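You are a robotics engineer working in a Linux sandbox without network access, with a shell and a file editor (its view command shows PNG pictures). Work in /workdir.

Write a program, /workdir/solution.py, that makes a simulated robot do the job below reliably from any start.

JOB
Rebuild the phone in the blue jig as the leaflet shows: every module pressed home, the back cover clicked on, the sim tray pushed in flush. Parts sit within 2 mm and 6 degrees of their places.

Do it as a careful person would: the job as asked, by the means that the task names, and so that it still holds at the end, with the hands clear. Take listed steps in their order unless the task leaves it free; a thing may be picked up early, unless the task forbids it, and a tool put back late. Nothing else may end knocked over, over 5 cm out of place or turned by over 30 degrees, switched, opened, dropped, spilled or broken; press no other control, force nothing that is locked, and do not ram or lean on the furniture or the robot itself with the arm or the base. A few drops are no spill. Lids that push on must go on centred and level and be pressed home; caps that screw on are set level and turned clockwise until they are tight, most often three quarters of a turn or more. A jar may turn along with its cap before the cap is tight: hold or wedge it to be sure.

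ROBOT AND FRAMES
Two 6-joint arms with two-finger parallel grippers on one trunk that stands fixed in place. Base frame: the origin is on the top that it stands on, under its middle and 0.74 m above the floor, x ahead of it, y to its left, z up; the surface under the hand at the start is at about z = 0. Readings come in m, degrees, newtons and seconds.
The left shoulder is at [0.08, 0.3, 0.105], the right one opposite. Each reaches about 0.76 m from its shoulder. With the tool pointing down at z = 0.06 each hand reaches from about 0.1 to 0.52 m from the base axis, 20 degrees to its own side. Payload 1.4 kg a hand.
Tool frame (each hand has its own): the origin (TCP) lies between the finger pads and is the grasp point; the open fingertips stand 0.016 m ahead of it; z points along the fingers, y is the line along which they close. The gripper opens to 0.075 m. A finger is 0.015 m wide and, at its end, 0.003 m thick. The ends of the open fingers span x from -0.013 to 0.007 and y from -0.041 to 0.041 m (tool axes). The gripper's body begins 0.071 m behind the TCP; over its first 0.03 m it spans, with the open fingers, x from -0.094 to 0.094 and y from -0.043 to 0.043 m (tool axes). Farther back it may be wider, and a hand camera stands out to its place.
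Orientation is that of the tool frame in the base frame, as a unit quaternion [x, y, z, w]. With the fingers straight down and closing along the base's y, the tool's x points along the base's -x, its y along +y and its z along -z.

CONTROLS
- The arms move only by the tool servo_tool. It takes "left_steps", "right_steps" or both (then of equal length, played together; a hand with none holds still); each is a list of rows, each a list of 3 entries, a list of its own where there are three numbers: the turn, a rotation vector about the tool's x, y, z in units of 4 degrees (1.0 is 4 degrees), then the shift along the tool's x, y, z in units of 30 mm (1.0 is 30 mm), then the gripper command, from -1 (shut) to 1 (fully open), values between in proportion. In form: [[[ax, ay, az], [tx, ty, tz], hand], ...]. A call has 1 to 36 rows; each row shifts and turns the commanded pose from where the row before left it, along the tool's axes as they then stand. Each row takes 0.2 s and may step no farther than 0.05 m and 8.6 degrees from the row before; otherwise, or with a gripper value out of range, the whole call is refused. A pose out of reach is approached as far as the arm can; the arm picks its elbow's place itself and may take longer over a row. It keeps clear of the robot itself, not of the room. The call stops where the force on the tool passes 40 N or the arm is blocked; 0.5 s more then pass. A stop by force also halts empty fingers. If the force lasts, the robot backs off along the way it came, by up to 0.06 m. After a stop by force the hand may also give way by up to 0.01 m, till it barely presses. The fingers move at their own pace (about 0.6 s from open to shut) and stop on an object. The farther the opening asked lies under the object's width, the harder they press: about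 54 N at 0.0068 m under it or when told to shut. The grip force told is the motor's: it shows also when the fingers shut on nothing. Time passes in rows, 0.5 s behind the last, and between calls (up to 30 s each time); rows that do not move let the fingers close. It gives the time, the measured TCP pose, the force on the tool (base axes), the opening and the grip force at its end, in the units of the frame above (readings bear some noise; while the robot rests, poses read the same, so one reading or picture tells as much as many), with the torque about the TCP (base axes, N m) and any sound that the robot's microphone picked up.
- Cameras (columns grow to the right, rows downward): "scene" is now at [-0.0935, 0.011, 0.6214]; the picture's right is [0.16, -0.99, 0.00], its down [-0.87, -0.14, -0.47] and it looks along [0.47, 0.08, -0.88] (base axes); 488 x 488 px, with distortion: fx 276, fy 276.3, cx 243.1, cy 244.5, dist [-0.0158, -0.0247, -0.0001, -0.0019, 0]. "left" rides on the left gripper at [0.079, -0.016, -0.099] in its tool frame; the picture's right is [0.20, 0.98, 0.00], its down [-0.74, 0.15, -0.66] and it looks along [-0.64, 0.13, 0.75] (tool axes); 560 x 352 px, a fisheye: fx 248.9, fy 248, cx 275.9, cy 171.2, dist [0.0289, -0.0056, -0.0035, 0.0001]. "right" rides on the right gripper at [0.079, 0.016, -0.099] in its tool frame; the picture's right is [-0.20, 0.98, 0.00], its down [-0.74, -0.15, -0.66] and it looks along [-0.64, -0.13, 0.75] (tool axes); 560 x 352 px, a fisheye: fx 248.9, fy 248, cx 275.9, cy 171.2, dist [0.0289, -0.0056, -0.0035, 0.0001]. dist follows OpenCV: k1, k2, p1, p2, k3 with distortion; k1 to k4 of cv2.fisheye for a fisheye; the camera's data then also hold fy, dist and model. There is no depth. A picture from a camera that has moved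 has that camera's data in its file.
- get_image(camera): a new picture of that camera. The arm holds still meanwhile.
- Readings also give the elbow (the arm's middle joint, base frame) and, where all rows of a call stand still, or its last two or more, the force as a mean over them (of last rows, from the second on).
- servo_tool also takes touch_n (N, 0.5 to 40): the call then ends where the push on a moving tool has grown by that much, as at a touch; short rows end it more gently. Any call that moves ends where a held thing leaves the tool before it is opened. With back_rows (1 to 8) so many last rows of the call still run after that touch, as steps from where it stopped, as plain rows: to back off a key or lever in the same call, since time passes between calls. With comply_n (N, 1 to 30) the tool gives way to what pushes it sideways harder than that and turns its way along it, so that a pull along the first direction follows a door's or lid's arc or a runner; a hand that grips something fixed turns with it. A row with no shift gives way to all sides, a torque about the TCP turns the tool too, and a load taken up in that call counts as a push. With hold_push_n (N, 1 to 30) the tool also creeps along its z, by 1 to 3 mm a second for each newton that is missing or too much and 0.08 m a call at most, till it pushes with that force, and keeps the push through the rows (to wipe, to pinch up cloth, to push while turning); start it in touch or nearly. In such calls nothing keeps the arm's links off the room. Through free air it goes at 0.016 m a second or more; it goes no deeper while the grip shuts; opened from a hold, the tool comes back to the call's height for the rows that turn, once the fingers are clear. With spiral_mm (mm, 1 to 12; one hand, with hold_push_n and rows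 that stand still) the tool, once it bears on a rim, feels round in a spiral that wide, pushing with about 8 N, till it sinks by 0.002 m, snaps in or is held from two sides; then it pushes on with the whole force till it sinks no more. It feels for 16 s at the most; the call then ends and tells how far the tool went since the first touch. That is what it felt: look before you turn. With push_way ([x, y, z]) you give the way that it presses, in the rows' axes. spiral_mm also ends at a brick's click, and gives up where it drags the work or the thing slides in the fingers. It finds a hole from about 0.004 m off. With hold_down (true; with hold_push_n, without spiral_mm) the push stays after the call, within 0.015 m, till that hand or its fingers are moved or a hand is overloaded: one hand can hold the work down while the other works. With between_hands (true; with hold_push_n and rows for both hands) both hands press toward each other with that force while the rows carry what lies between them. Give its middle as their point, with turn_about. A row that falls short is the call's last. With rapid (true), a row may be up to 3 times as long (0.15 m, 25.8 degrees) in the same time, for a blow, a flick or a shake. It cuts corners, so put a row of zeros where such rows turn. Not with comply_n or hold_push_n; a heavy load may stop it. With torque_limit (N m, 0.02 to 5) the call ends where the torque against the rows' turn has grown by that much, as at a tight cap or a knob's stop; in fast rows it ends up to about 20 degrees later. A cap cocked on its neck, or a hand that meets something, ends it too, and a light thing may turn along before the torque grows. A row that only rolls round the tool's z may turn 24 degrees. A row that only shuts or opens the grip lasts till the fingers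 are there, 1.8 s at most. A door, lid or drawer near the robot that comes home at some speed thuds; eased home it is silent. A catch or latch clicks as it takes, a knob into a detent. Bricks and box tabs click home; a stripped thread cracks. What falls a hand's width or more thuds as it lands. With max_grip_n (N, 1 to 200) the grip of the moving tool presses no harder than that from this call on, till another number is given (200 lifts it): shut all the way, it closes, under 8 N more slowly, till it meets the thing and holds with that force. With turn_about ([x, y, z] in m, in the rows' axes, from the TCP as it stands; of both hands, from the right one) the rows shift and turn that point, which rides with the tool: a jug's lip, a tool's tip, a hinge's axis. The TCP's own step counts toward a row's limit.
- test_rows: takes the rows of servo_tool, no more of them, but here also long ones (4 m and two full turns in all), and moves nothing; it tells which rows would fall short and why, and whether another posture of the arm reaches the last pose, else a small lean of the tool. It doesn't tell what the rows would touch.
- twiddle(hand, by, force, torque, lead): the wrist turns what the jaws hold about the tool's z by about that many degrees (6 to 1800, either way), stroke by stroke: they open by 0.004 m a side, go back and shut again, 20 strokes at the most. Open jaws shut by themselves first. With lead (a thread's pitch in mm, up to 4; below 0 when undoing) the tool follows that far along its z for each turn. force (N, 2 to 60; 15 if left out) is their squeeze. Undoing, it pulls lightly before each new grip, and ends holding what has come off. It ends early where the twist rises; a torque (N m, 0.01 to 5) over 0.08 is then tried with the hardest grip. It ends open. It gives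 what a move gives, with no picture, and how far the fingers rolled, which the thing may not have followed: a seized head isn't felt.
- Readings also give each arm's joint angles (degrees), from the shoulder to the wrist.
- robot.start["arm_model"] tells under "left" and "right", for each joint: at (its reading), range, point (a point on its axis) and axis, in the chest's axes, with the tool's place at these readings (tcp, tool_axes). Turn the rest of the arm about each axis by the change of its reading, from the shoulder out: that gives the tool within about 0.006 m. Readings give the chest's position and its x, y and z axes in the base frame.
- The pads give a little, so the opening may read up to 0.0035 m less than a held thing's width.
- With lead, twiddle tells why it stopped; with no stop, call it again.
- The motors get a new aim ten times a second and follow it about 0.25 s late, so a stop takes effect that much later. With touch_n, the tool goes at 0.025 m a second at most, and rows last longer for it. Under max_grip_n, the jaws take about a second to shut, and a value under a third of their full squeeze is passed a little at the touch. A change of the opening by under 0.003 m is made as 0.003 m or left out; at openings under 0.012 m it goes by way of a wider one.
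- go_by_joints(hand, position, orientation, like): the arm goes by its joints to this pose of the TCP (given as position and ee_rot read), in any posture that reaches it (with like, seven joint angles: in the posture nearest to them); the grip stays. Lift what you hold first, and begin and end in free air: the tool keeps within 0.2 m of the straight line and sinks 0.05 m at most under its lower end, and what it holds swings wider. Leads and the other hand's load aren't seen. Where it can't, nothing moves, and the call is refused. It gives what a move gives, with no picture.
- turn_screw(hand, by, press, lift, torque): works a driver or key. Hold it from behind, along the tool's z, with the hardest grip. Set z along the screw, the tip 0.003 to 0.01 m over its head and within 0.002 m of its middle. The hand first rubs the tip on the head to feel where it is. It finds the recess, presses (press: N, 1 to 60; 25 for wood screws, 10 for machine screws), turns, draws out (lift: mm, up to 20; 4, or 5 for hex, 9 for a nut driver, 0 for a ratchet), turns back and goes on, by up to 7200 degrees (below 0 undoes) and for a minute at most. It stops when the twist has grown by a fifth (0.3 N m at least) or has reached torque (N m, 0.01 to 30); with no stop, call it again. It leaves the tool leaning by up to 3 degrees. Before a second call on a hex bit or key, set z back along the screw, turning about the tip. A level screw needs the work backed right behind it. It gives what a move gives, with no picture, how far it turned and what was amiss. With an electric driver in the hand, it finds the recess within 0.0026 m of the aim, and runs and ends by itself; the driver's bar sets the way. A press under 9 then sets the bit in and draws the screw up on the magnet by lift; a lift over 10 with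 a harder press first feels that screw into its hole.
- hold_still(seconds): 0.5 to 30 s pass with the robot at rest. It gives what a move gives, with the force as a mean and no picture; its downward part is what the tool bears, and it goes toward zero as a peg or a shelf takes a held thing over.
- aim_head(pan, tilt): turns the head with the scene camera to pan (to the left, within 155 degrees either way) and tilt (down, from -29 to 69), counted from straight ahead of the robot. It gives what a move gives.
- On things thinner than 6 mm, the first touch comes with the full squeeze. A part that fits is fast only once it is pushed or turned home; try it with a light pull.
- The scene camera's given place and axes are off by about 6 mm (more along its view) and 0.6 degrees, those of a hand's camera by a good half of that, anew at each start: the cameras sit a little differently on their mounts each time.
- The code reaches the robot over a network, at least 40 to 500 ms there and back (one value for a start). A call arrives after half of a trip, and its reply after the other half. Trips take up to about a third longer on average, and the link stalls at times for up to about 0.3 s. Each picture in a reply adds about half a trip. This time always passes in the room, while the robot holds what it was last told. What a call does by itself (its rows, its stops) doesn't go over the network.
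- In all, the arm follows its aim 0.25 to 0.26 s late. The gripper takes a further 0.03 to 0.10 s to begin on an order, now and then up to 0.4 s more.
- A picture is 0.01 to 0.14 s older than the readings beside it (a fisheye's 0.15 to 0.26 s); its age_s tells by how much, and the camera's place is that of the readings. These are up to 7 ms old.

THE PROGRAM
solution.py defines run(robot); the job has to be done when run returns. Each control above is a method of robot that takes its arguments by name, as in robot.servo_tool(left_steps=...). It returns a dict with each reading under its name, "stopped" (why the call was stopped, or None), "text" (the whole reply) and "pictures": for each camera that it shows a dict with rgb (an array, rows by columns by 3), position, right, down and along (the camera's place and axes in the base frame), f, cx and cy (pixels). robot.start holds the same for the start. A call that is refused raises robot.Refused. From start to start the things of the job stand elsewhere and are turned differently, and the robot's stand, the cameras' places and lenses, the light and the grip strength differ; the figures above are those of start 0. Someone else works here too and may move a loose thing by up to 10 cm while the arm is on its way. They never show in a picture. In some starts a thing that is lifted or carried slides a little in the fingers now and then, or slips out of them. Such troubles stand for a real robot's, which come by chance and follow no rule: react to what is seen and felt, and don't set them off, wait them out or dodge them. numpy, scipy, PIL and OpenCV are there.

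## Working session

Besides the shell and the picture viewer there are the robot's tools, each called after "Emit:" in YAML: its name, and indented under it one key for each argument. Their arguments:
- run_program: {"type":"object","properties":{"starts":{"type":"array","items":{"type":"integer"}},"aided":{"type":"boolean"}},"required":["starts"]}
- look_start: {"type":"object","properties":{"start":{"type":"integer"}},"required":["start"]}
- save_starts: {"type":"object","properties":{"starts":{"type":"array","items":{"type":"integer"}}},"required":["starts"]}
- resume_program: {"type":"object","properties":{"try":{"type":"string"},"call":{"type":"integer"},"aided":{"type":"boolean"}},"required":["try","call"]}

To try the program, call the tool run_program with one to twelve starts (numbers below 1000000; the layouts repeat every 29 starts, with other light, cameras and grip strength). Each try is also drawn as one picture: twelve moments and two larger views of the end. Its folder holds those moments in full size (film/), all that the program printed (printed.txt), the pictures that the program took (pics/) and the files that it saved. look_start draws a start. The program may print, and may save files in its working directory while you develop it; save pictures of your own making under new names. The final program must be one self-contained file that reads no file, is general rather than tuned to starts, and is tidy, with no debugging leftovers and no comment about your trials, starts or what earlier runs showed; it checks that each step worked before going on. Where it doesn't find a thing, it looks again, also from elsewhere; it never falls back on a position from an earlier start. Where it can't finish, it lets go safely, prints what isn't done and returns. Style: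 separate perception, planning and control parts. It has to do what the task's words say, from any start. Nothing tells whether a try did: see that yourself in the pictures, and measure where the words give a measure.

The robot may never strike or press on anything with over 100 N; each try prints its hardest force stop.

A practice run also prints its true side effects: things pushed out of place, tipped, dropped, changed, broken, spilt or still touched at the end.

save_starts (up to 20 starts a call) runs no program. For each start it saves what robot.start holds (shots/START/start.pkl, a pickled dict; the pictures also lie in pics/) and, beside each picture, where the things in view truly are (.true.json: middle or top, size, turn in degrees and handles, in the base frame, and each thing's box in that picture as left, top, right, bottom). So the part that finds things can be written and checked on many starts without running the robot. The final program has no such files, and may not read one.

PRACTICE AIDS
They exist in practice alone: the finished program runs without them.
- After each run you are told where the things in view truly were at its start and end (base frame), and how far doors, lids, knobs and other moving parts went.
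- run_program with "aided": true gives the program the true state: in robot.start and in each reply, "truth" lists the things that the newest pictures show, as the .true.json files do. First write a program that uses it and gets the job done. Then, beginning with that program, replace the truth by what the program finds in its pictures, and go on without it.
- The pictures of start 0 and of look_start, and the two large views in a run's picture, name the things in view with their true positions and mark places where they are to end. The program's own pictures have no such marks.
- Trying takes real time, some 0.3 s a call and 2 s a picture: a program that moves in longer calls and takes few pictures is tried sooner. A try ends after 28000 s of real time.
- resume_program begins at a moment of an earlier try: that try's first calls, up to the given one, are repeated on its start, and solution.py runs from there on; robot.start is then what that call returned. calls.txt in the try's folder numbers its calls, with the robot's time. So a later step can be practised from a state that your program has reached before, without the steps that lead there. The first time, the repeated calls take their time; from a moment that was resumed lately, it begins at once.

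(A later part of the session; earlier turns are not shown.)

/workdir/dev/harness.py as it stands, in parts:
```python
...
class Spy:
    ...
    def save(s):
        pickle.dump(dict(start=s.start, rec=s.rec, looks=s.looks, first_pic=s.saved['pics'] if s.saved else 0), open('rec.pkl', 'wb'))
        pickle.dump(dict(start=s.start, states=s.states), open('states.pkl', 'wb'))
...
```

View /workdir/dev/final_check_a.png

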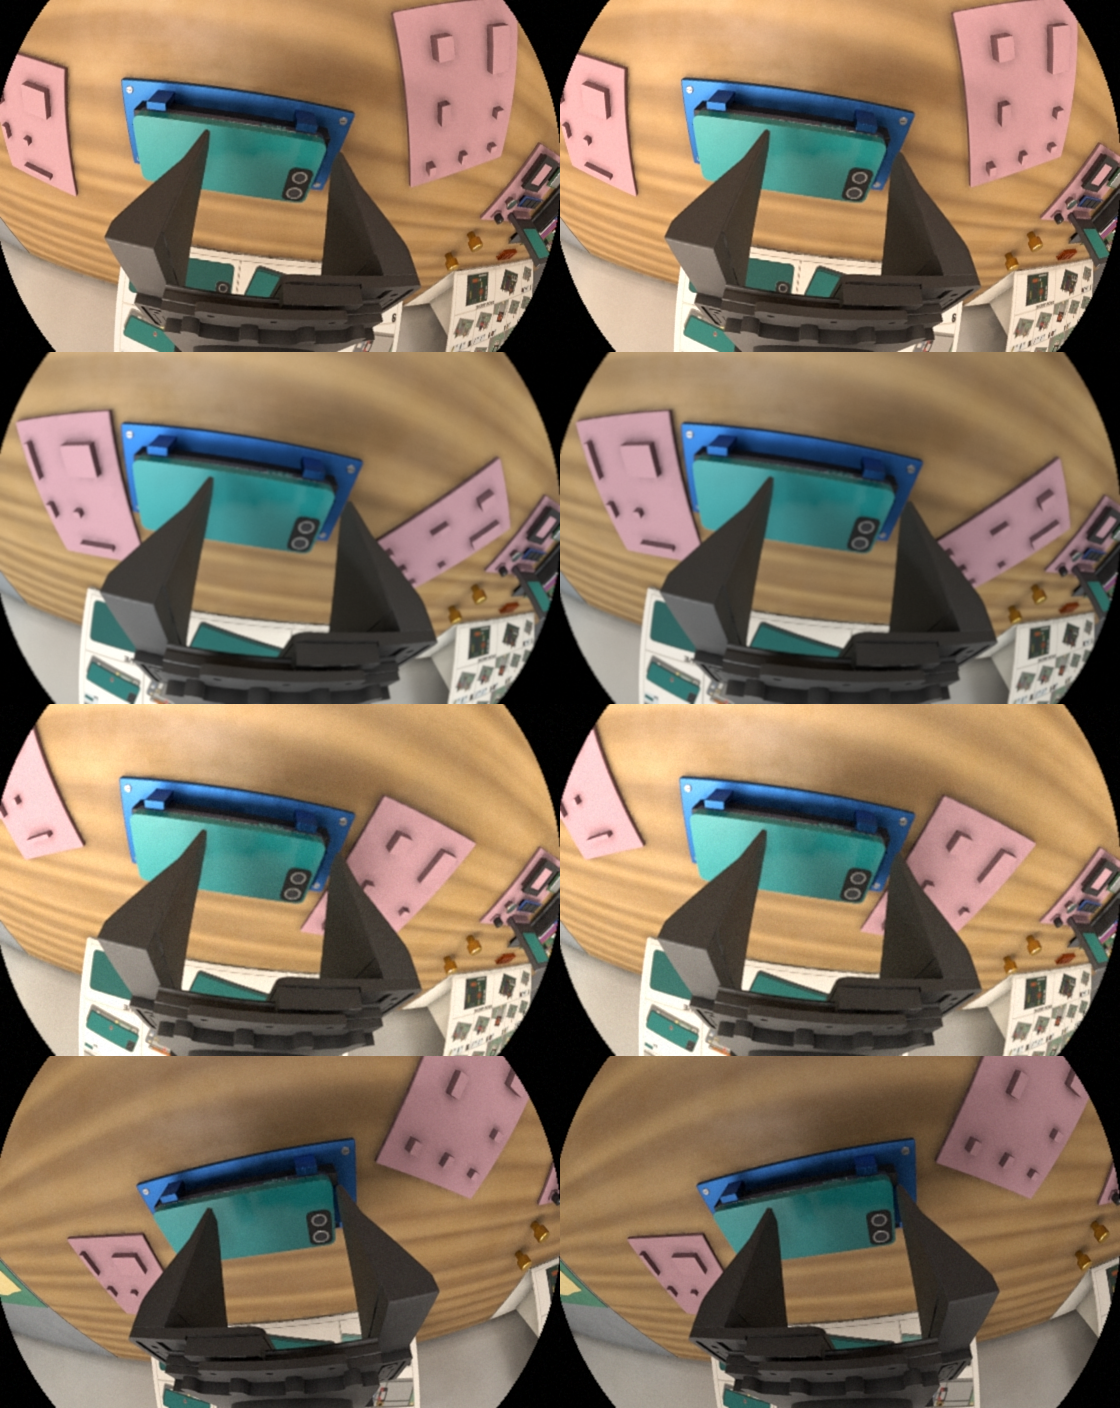

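```bash
cd /workdir && python3 -c "
from PIL import Image, ImageDraw
import glob
rows=[]
for s in (1012,1022,1026):
    fs=sorted(glob.glob(f'runs/058_start{s}/pics/*_left.png')+glob.glob(f'runs/058_start{s}/pics/*_right.png'))[-6:-2]
    print(fs)
    rows.append([(f,Image.open(f).convert('RGB')) for f in fs])
W,H=560,352
im=Image.new('RGB',(4*W,3*H))
d=ImageDraw.Draw(im)
for r,row in enumerate(rows):
    for c,(f,i) in enumerate(row):
        im.paste(i,(c*W,r*H)); d.text((c*W+5,r*H+5),f[14:],fill='yellow')
im.save('dev/final_check_b.png')
"; for s in 1012 1022 1026; do echo == $s; tail -28 runs/058_start$s/calls.txt | cut -c1-230; done
```

```text
['runs/058_start1012/pics/662_left.png', 'runs/058_start1012/pics/673_left.png', 'runs/058_start1012/pics/678_left.png', 'runs/058_start1012/pics/682_left.png']
['runs/058_start1022/pics/769_left.png', 'runs/058_start1022/pics/780_left.png', 'runs/058_start1022/pics/787_left.png', 'runs/058_start1022/pics/789_left.png']
['runs/058_start1026/pics/644_left.png', 'runs/058_start1026/pics/650_left.png', 'runs/058_start1026/pics/661_left.png', 'runs/058_start1026/pics/666_left.png']
== 1012
614 776.8 s servo_tool
615 778.0 s servo_tool
616 779.2 s servo_tool
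617 780.2 s servo_tool
618 782.1 s servo_tool
619 782.2 s get_image
620 782.8 s test_rows
621 784.4 s servo_tool
622 788.0 s servo_tool
623 789.0 s servo_tool
624 789.2 s get_image
625 790.6 s servo_tool
626 791.7 s servo_tool
627 792.7 s servo_tool
628 792.8 s get_image
629 794.8 s servo_tool
630 796.2 s servo_tool
631 797.7 s servo_tool
632 799.1 s servo_tool
633 800.9 s servo_tool
634 802.5 s servo_tool
635 804.0 s servo_tool
636 804.1 s test_rows
637 805.7 s servo_tool
638 809.3 s servo_tool
639 809.4 s get_image
640 810.0 s get_image
641 813.8 s servo_tool
== 1022
720 929.5 s servo_tool
721 930.7 s servo_tool
722 932.0 s servo_tool
723 933.1 s servo_tool
724 935.0 s servo_tool
725 935.2 s get_image
726 936.0 s test_rows
727 937.7 s servo_tool
728 941.4 s servo_tool
729 942.5 s servo_tool
730 943.6 s servo_tool
731 944.7 s servo_tool
732 944.9 s get_image
733 946.5 s servo_tool
734 946.6 s get_image
735 948.6 s servo_tool
736 950.3 s servo_tool
737 951.8 s servo_tool
738 953.3 s servo_tool
739 955.2 s servo_tool
740 956.9 s servo_tool
741 958.4 s servo_tool
742 958.6 s test_rows
743 960.3 s servo_tool
744 964.0 s servo_tool
745 964.2 s get_image
746 964.9 s get_image
747 968.5 s servo_tool
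== 1026
598 790.9 s servo_tool
599 792.4 s servo_tool
600 793.9 s servo_tool
601 795.4 s servo_tool
602 796.8 s servo_tool
603 798.1 s servo_tool
604 799.5 s servo_tool
605 800.6 s servo_tool
606 802.5 s servo_tool
607 802.7 s get_image
608 803.5 s test_rows
609 805.2 s servo_tool
610 808.9 s servo_tool
611 810.0 s servo_tool
612 810.3 s get_image
613 812.3 s servo_tool
614 814.1 s servo_tool
615 815.6 s servo_tool
616 817.1 s servo_tool
617 819.0 s servo_tool
618 820.8 s servo_tool
619 822.4 s servo_tool
620 822.6 s test_rows
621 824.3 s servo_tool
622 828.1 s servo_tool
623 828.3 s get_image
624 829.0 s get_image
625 832.8 s servo_tool
```

View /workdir/dev/final_check_b.png

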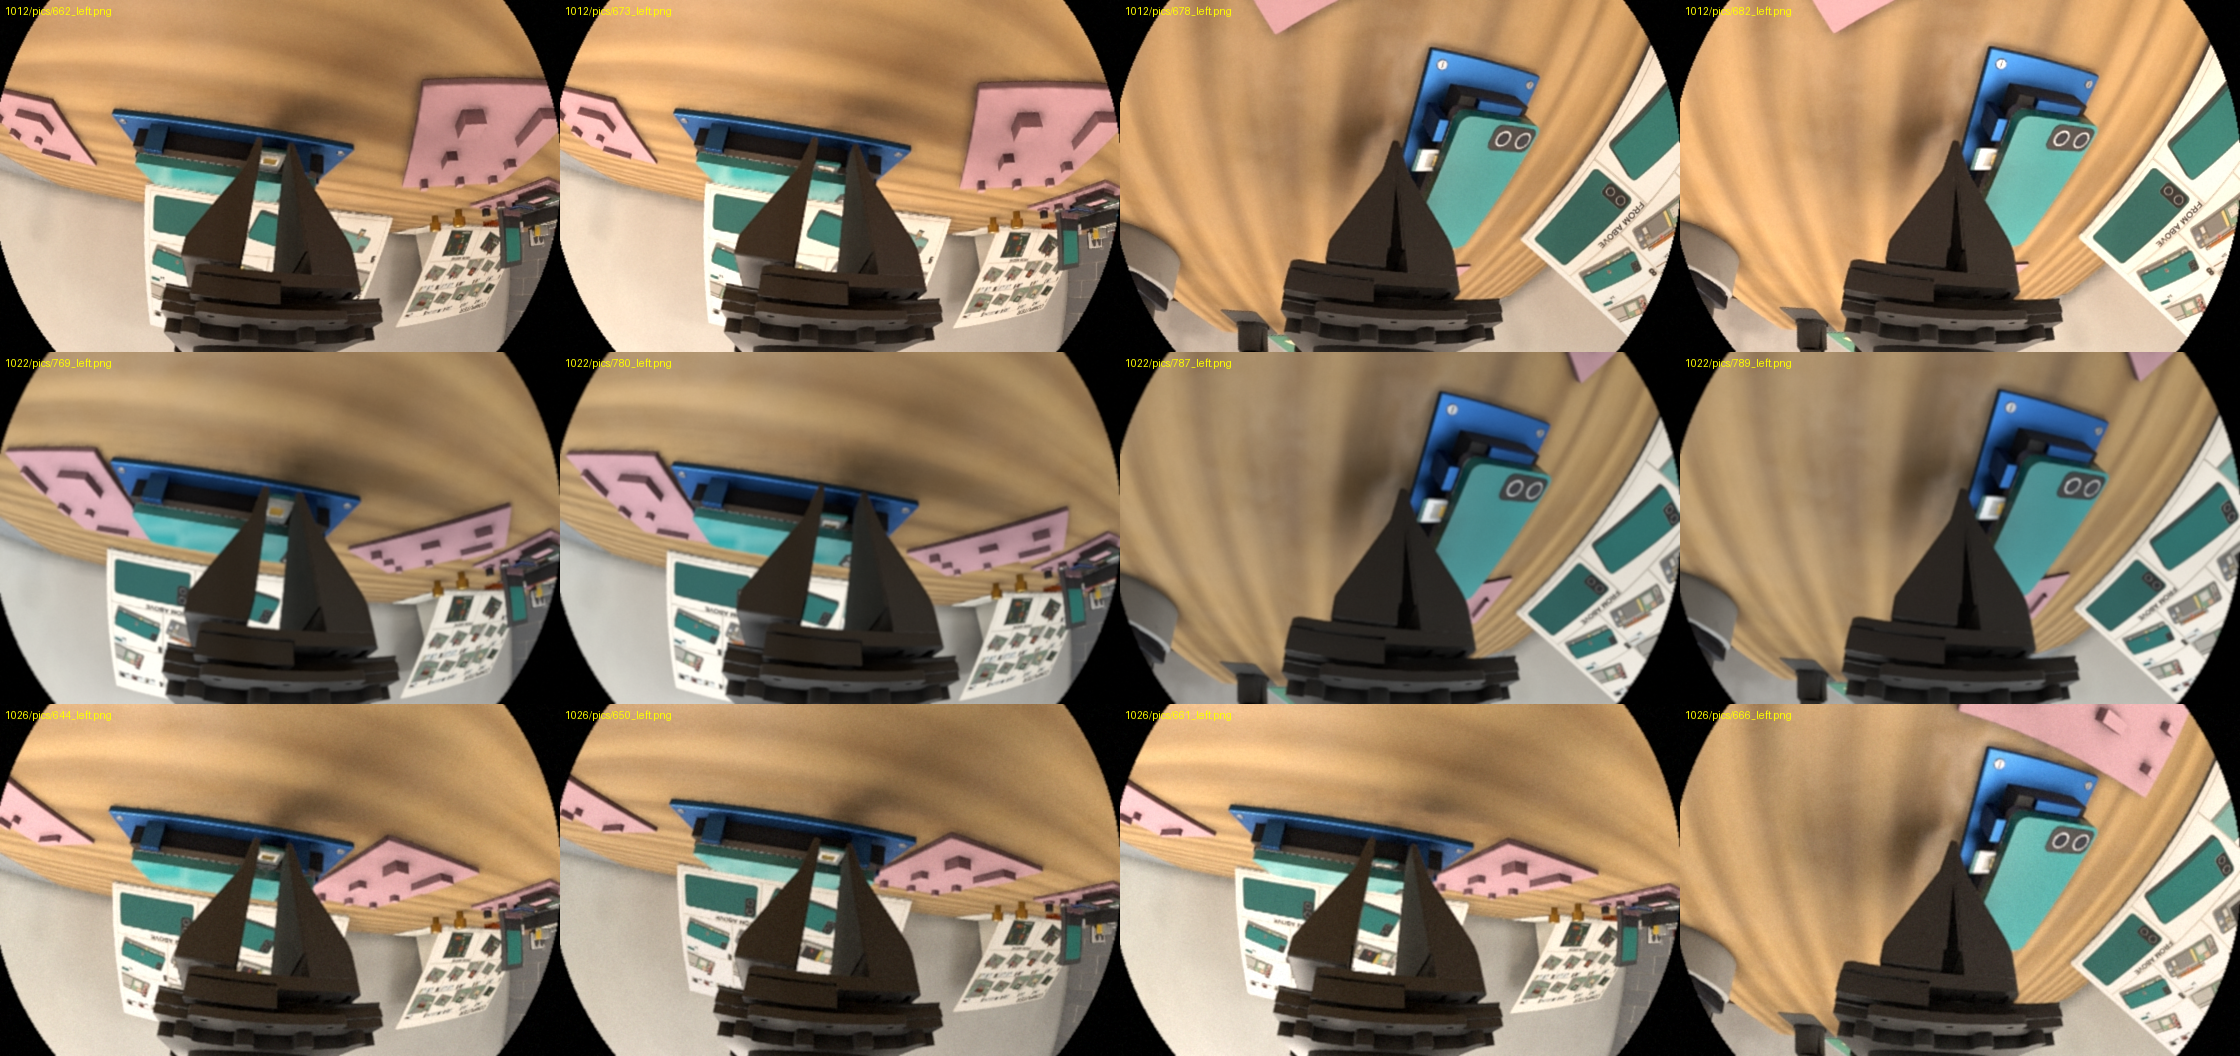

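```bash
cd /workdir && python3 -c "
from PIL import Image, ImageDraw, ImageOps
import glob, numpy as np
S=(1012,1022,1026,1009,1013,1015,1018,1029,1033,1006)
im=Image.new('RGB',(2*900,5*330))
d=ImageDraw.Draw(im)
for k,s in enumerate(S):
    fs=sorted(glob.glob(f'runs/058_start{s}/pics/*_left.png')+glob.glob(f'runs/058_start{s}/pics/*_right.png'))[-2:]
    a=np.mean([np.asarray(Image.open(f).convert('RGB'),float) for f in fs],0)
    a=255*(a/255)**0.7
    i=Image.fromarray(a.astype('uint8')).crop((180,75,360,141+0)).resize((900,330),Image.BICUBIC)
    im.paste(i,((k%2)*900,(k//2)*330)); d.text(((k%2)*900+5,(k//2)*330+5),fs[-1][14:],fill='yellow')
im.save('dev/final_check_c.png')
"; grep -n "def .*tray\|def .*flush" solution.py
```

```text
2310:    def is_flush(self, part):
2317:    def push_flush(self, part):
```

View /workdir/dev/final_check_c.png

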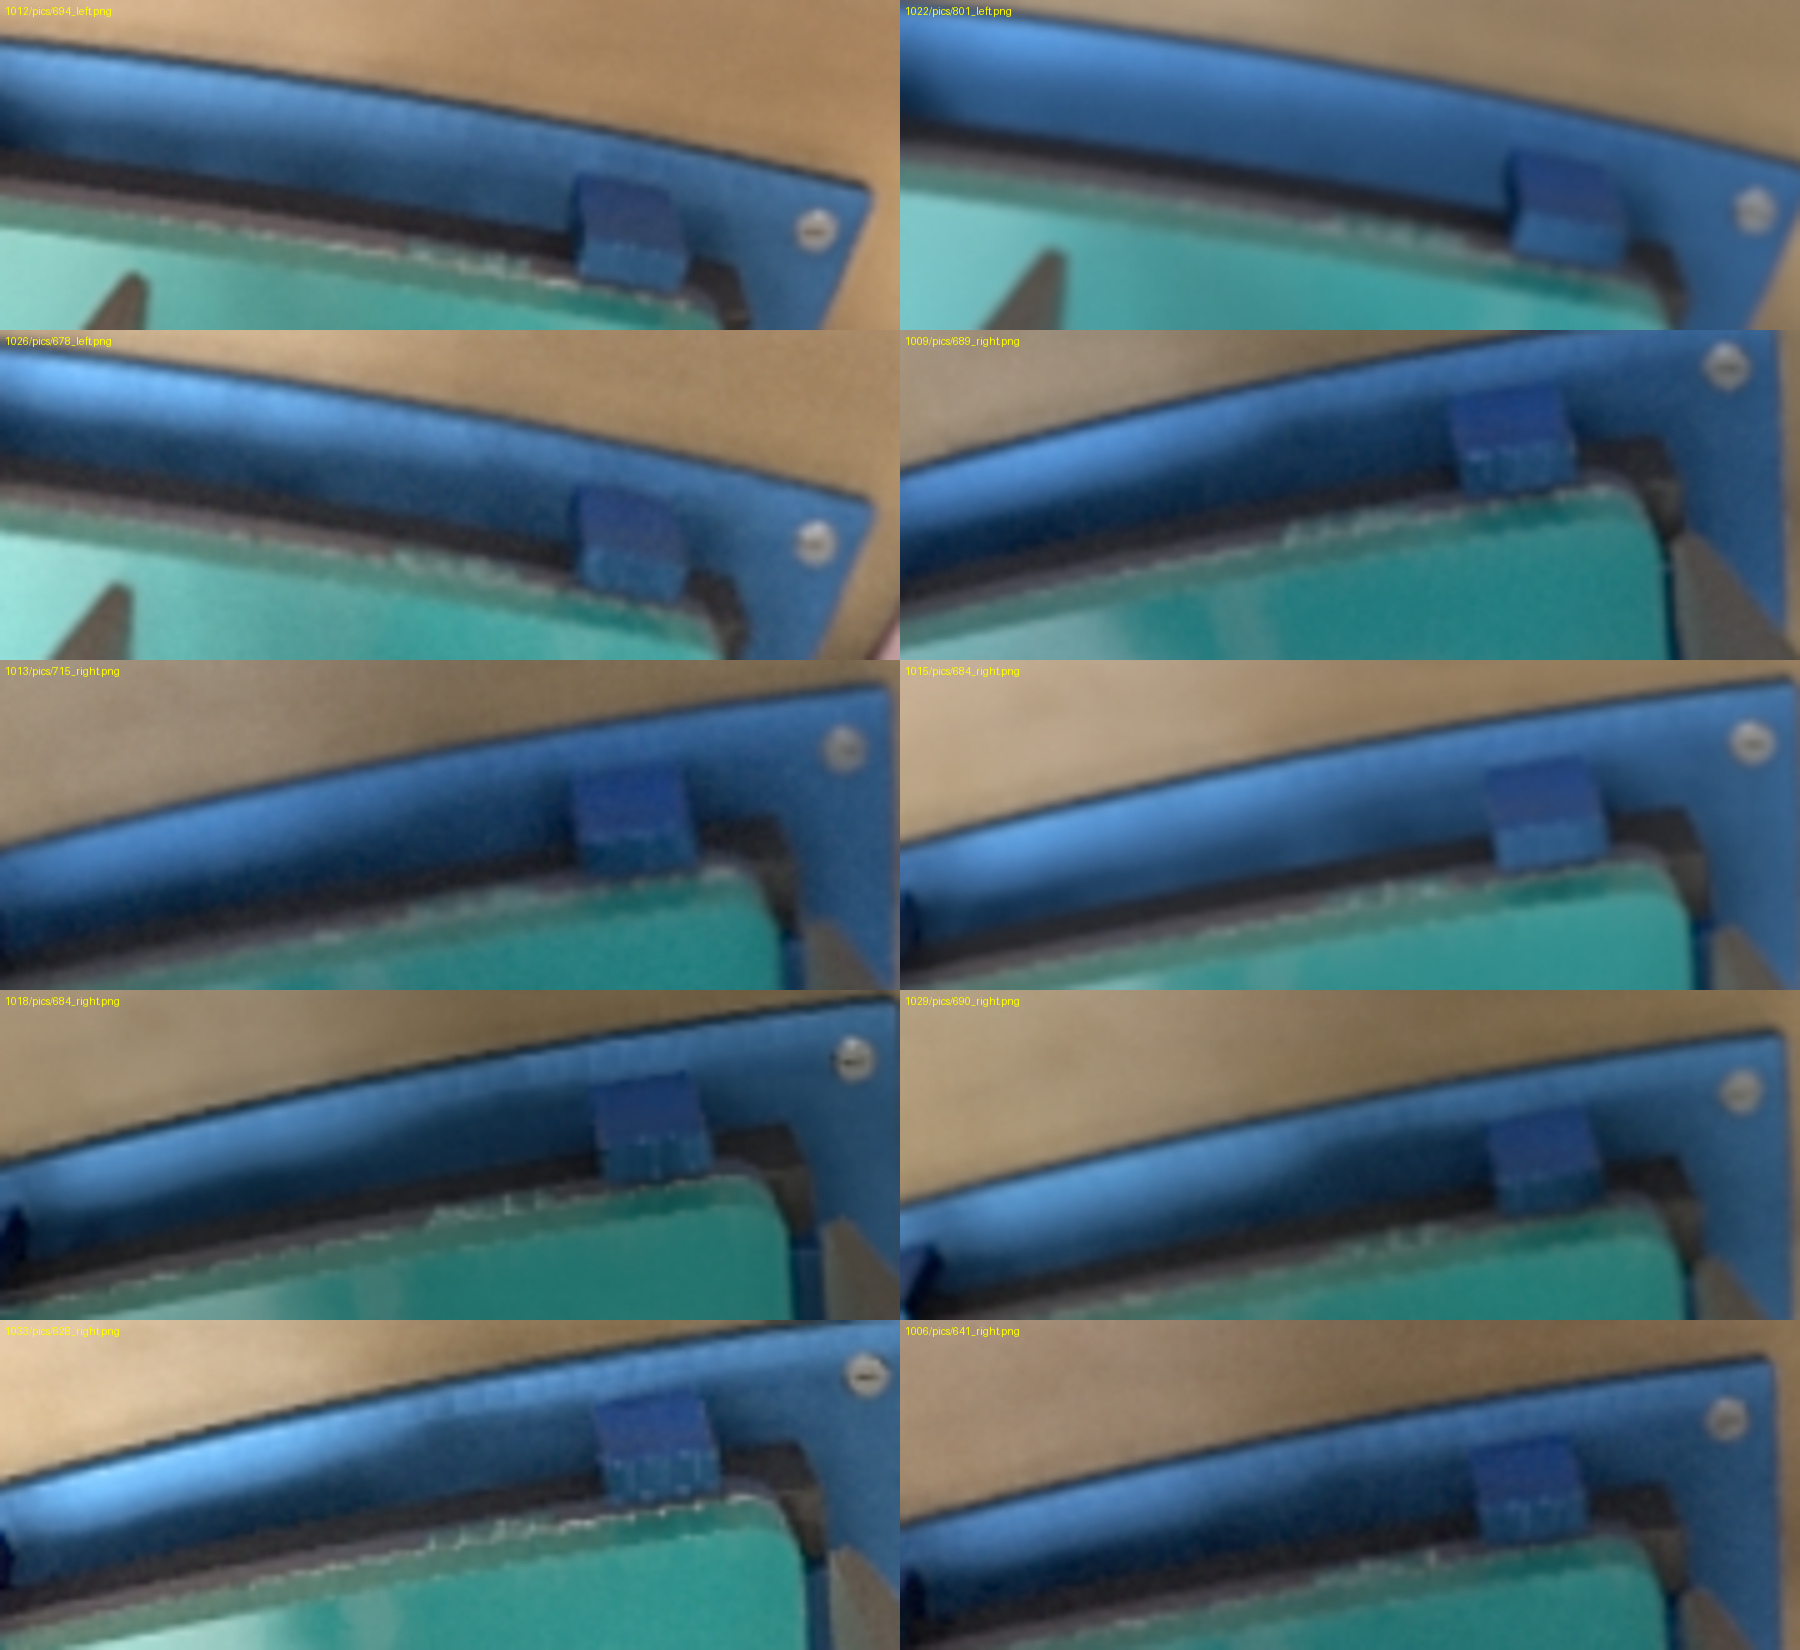

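```bash
cd /workdir && grep -n "def inspect\|def check_\|def build\|def run\|def all_\|def verify" solution.py; sed -n '/^def run/,$p' solution.py | head -40; python3 - <<'E'
from PIL import Image, ImageDraw
import glob, numpy as np
s=1015
fs=sorted(glob.glob(f'runs/058_start{s}/pics/*.png'))
print(len(fs))
fs=fs[-48:]
im=Image.new('RGB',(8*280,6*176)); d=ImageDraw.Draw(im)
for k,f in enumerate(fs):
    im.paste(Image.open(f).convert('RGB').resize((280,176)),((k%8)*280,(k//8)*176)); d.text(((k%8)*280+3,(k//8)*176+3),f.split('/')[-1],fill='yellow')
im.save('dev/final_check_d.png')
E
```

```text
2340:    def build_in(self, part):
2390:    def inspect(self, parts):
2412:def run(robot):
def run(robot):
    job, done = Job(robot), []
    try:
        job.begin()
        for part in LEAFLET_ORDER:
            if part is BACK_COVER:
                job.inspect(done)
            job.fit_in(part)
            done.append(part)
            job.mend(done)
    except job.mishaps as trouble:
        print(f"Stopped, because {trouble}.")
        print("Not built in:", ", ".join(part.name for part in LEAFLET_ORDER[len(done):]))
    job.retire()
145
```

View /workdir/dev/final_check_d.png

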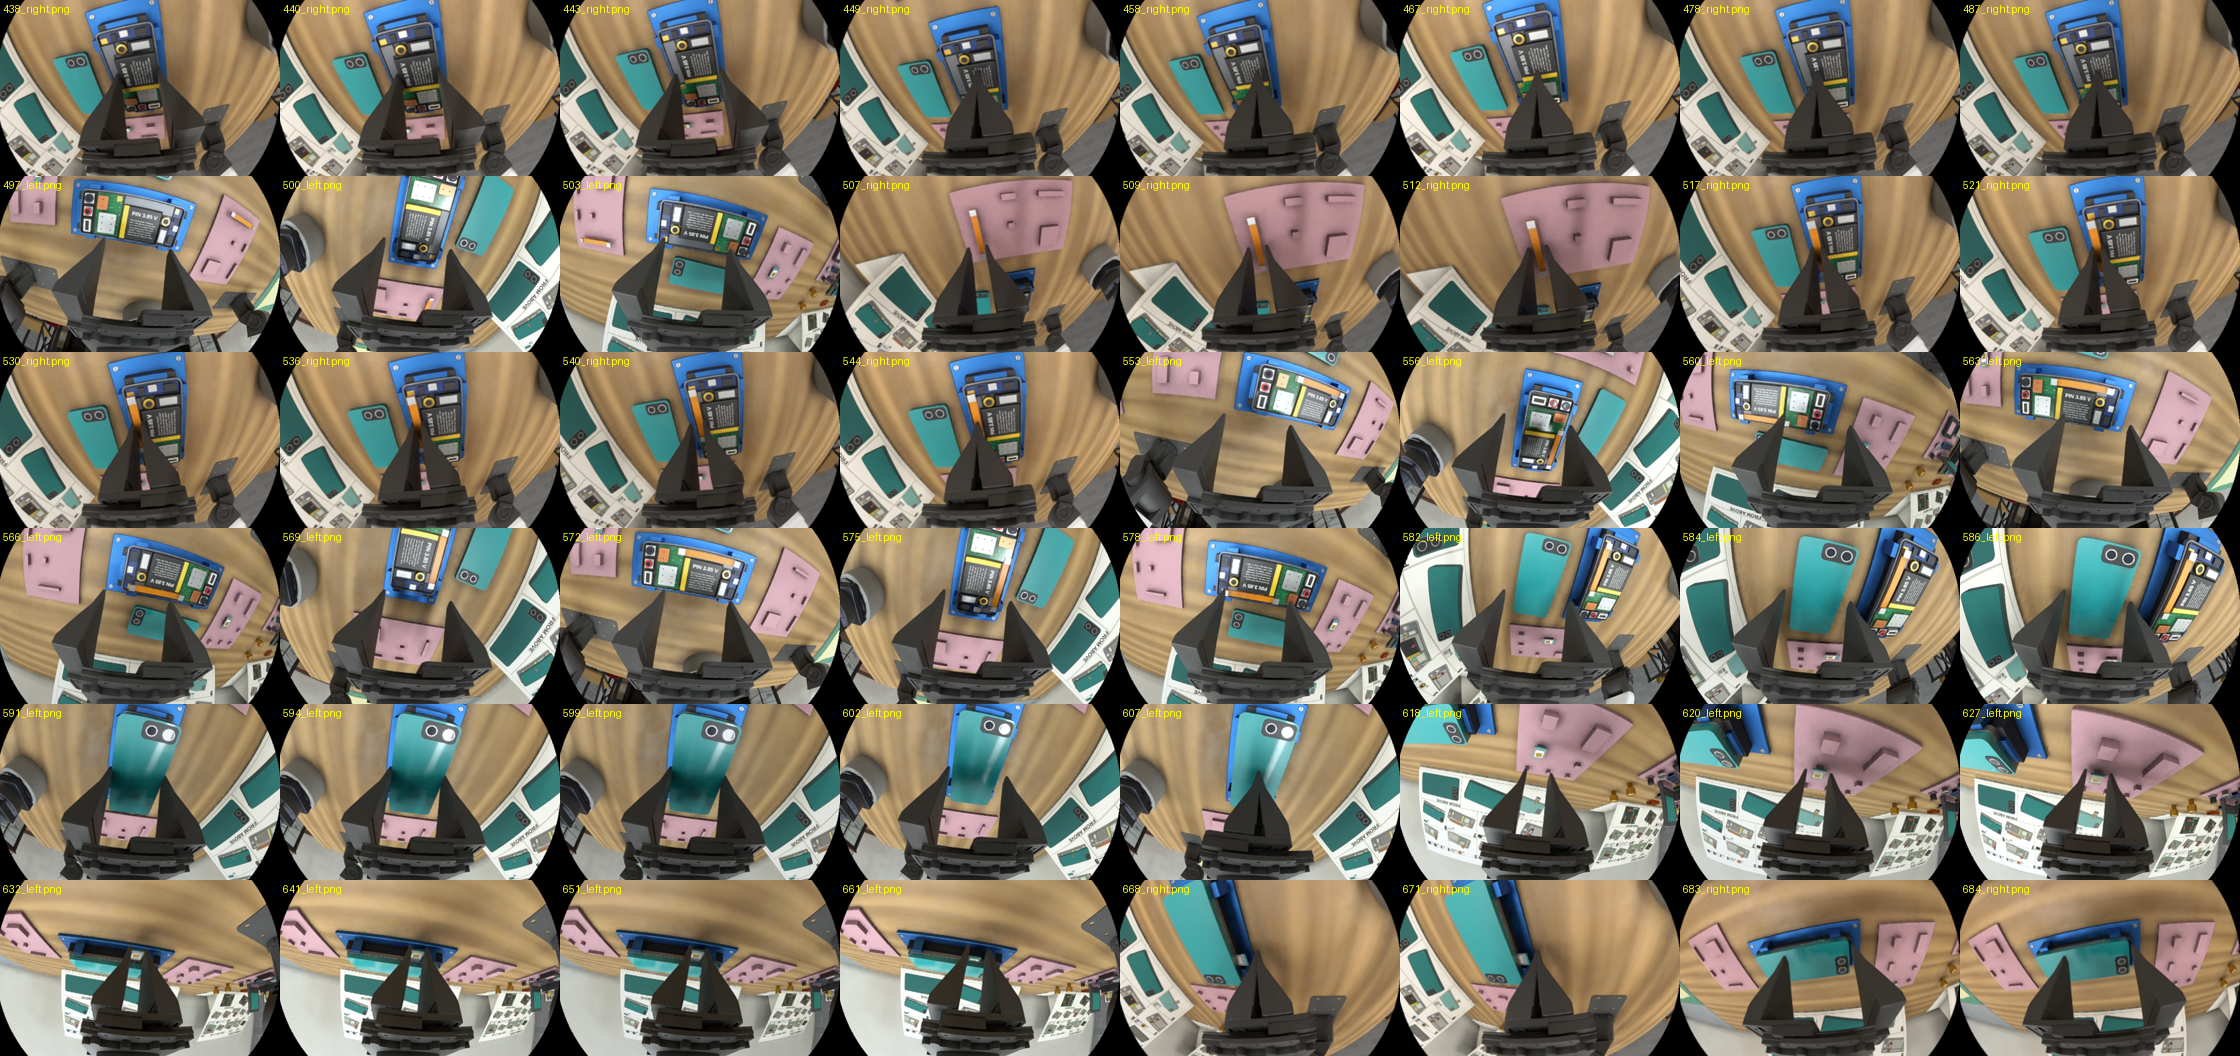

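```bash
cd /workdir && python3 - <<'E'
from PIL import Image, ImageDraw
import glob, numpy as np, cv2
S=(1006,1009,1012,1013,1015,1018,1022,1026,1029,1033)
im=Image.new('RGB',(3*720,4*400)); d=ImageDraw.Draw(im)
for k,s in enumerate(S):
    fs=sorted(glob.glob(f'runs/058_start{s}/pics/*_left.png')+glob.glob(f'runs/058_start{s}/pics/*_right.png'))[-45:]
    pick=None
    for f in fs:
        a=np.asarray(Image.open(f).convert('RGB'))
        h=cv2.cvtColor(a,cv2.COLOR_RGB2HSV)
        blue=(h[...,0]>100)&(h[...,0]<118)&(h[...,1]>120)&(h[...,2]>70)
        blue=cv2.morphologyEx(blue.astype('uint8'),cv2.MORPH_OPEN,np.ones((3,3)))>0
        if blue.sum()<1500: continue
        y,x=np.nonzero(blue); x0,x1,y0,y1=*np.percentile(x,[.5,99.5]).astype(int),*np.percentile(y,[.5,99.5]).astype(int)
        sub=h[y0:y1,x0:x1]
        teal=((sub[...,0]>78)&(sub[...,0]<97)&(sub[...,1]>80)).mean()
        if (x1-x0)>1.5*(y1-y0) and teal<0.06 and y0>3 and y1<175 and (y1-y0)>95: pick=(f,(x0+x1)//2,(y0+y1)//2)
    f,cx,cy=pick
    i=Image.open(f).convert('RGB').crop((cx-135,cy-75,cx+135,cy+75)).resize((720,400),Image.BICUBIC)
    im.paste(i,((k%3)*720,(k//3)*400)); d.text(((k%3)*720+5,(k//3)*400+5),f[14:],fill='yellow')
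im.save('dev/final_check_e.png')
E
for s in 1006 1009 1012 1013 1015 1018 1022 1026 1029 1033; do echo "$s: $(cat runs/058_start$s/printed.txt | tr '\n' '|') $(cmp runs/058_start$s/solution.py solution.py && echo same)"; done
```

```text
1006:  same
1009:  same
1012:  same
1013:  same
1015: Trouble with the main board: the left hand did not get through: stopped in row 4 (left hand): the held thing left the tool; the commanded pose is now the measured one| same
1018:  same
1022: Trouble with the sim tray: the sim tray does not go into its slot| same
1026:  same
1029:  same
1033:  same
```

View /workdir/dev/final_check_e.png

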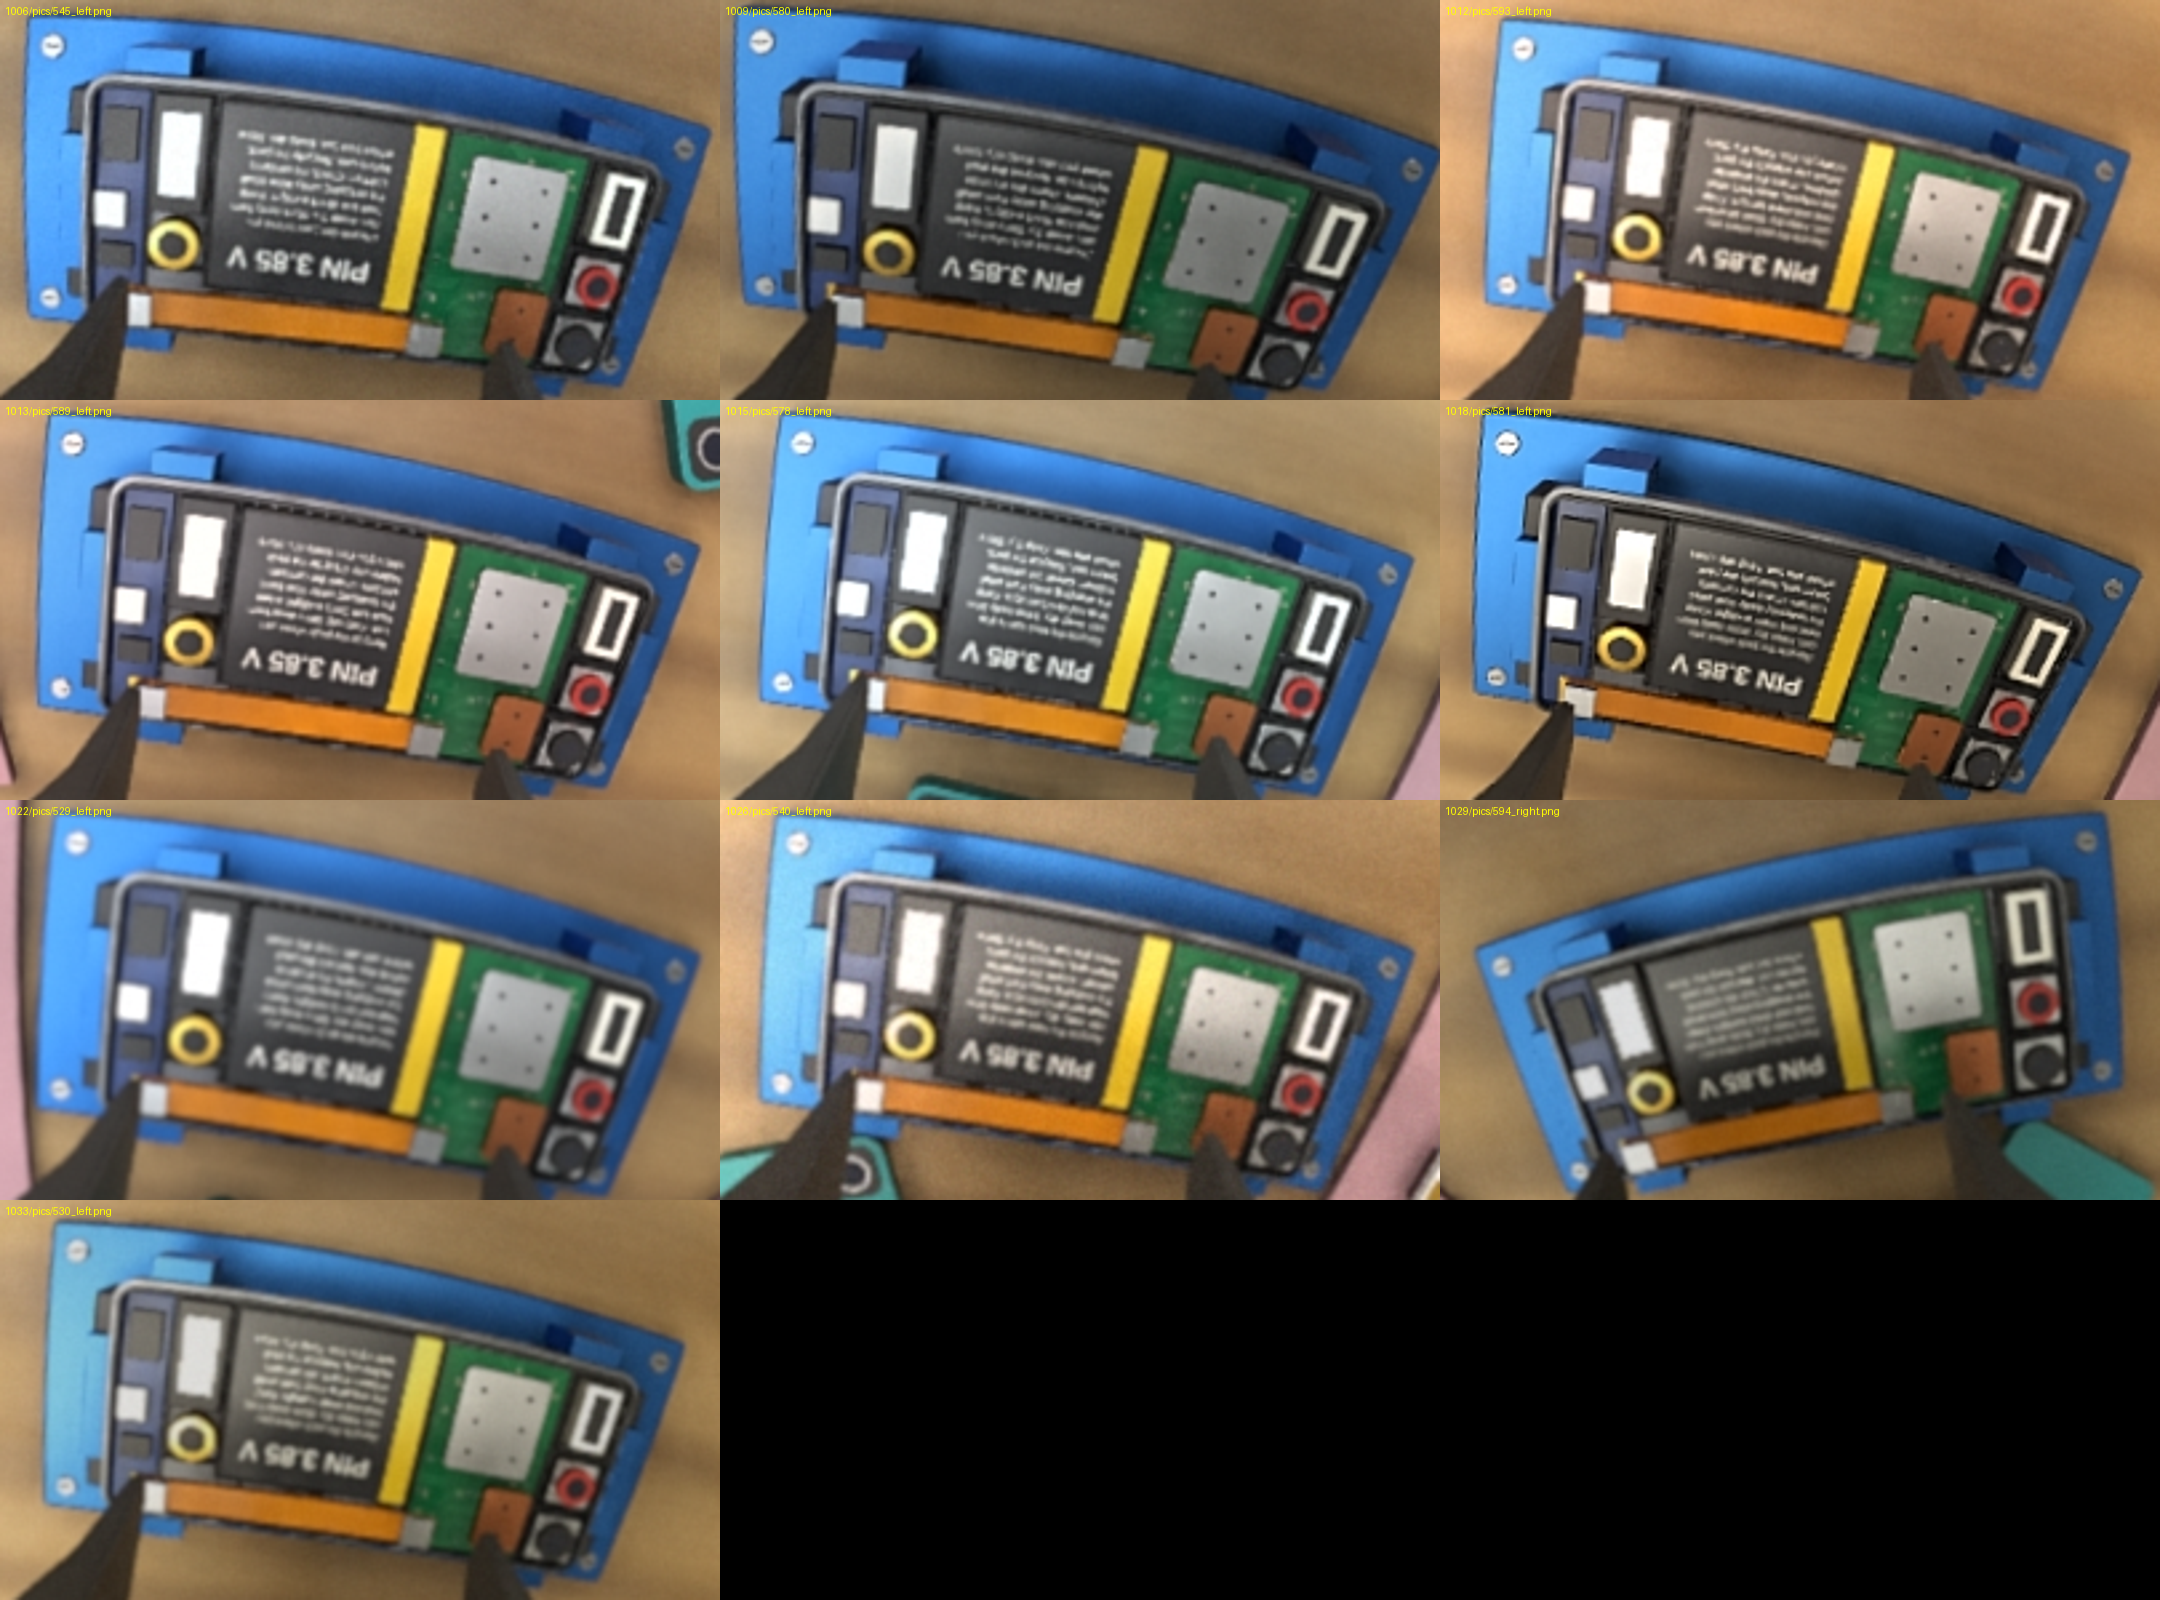

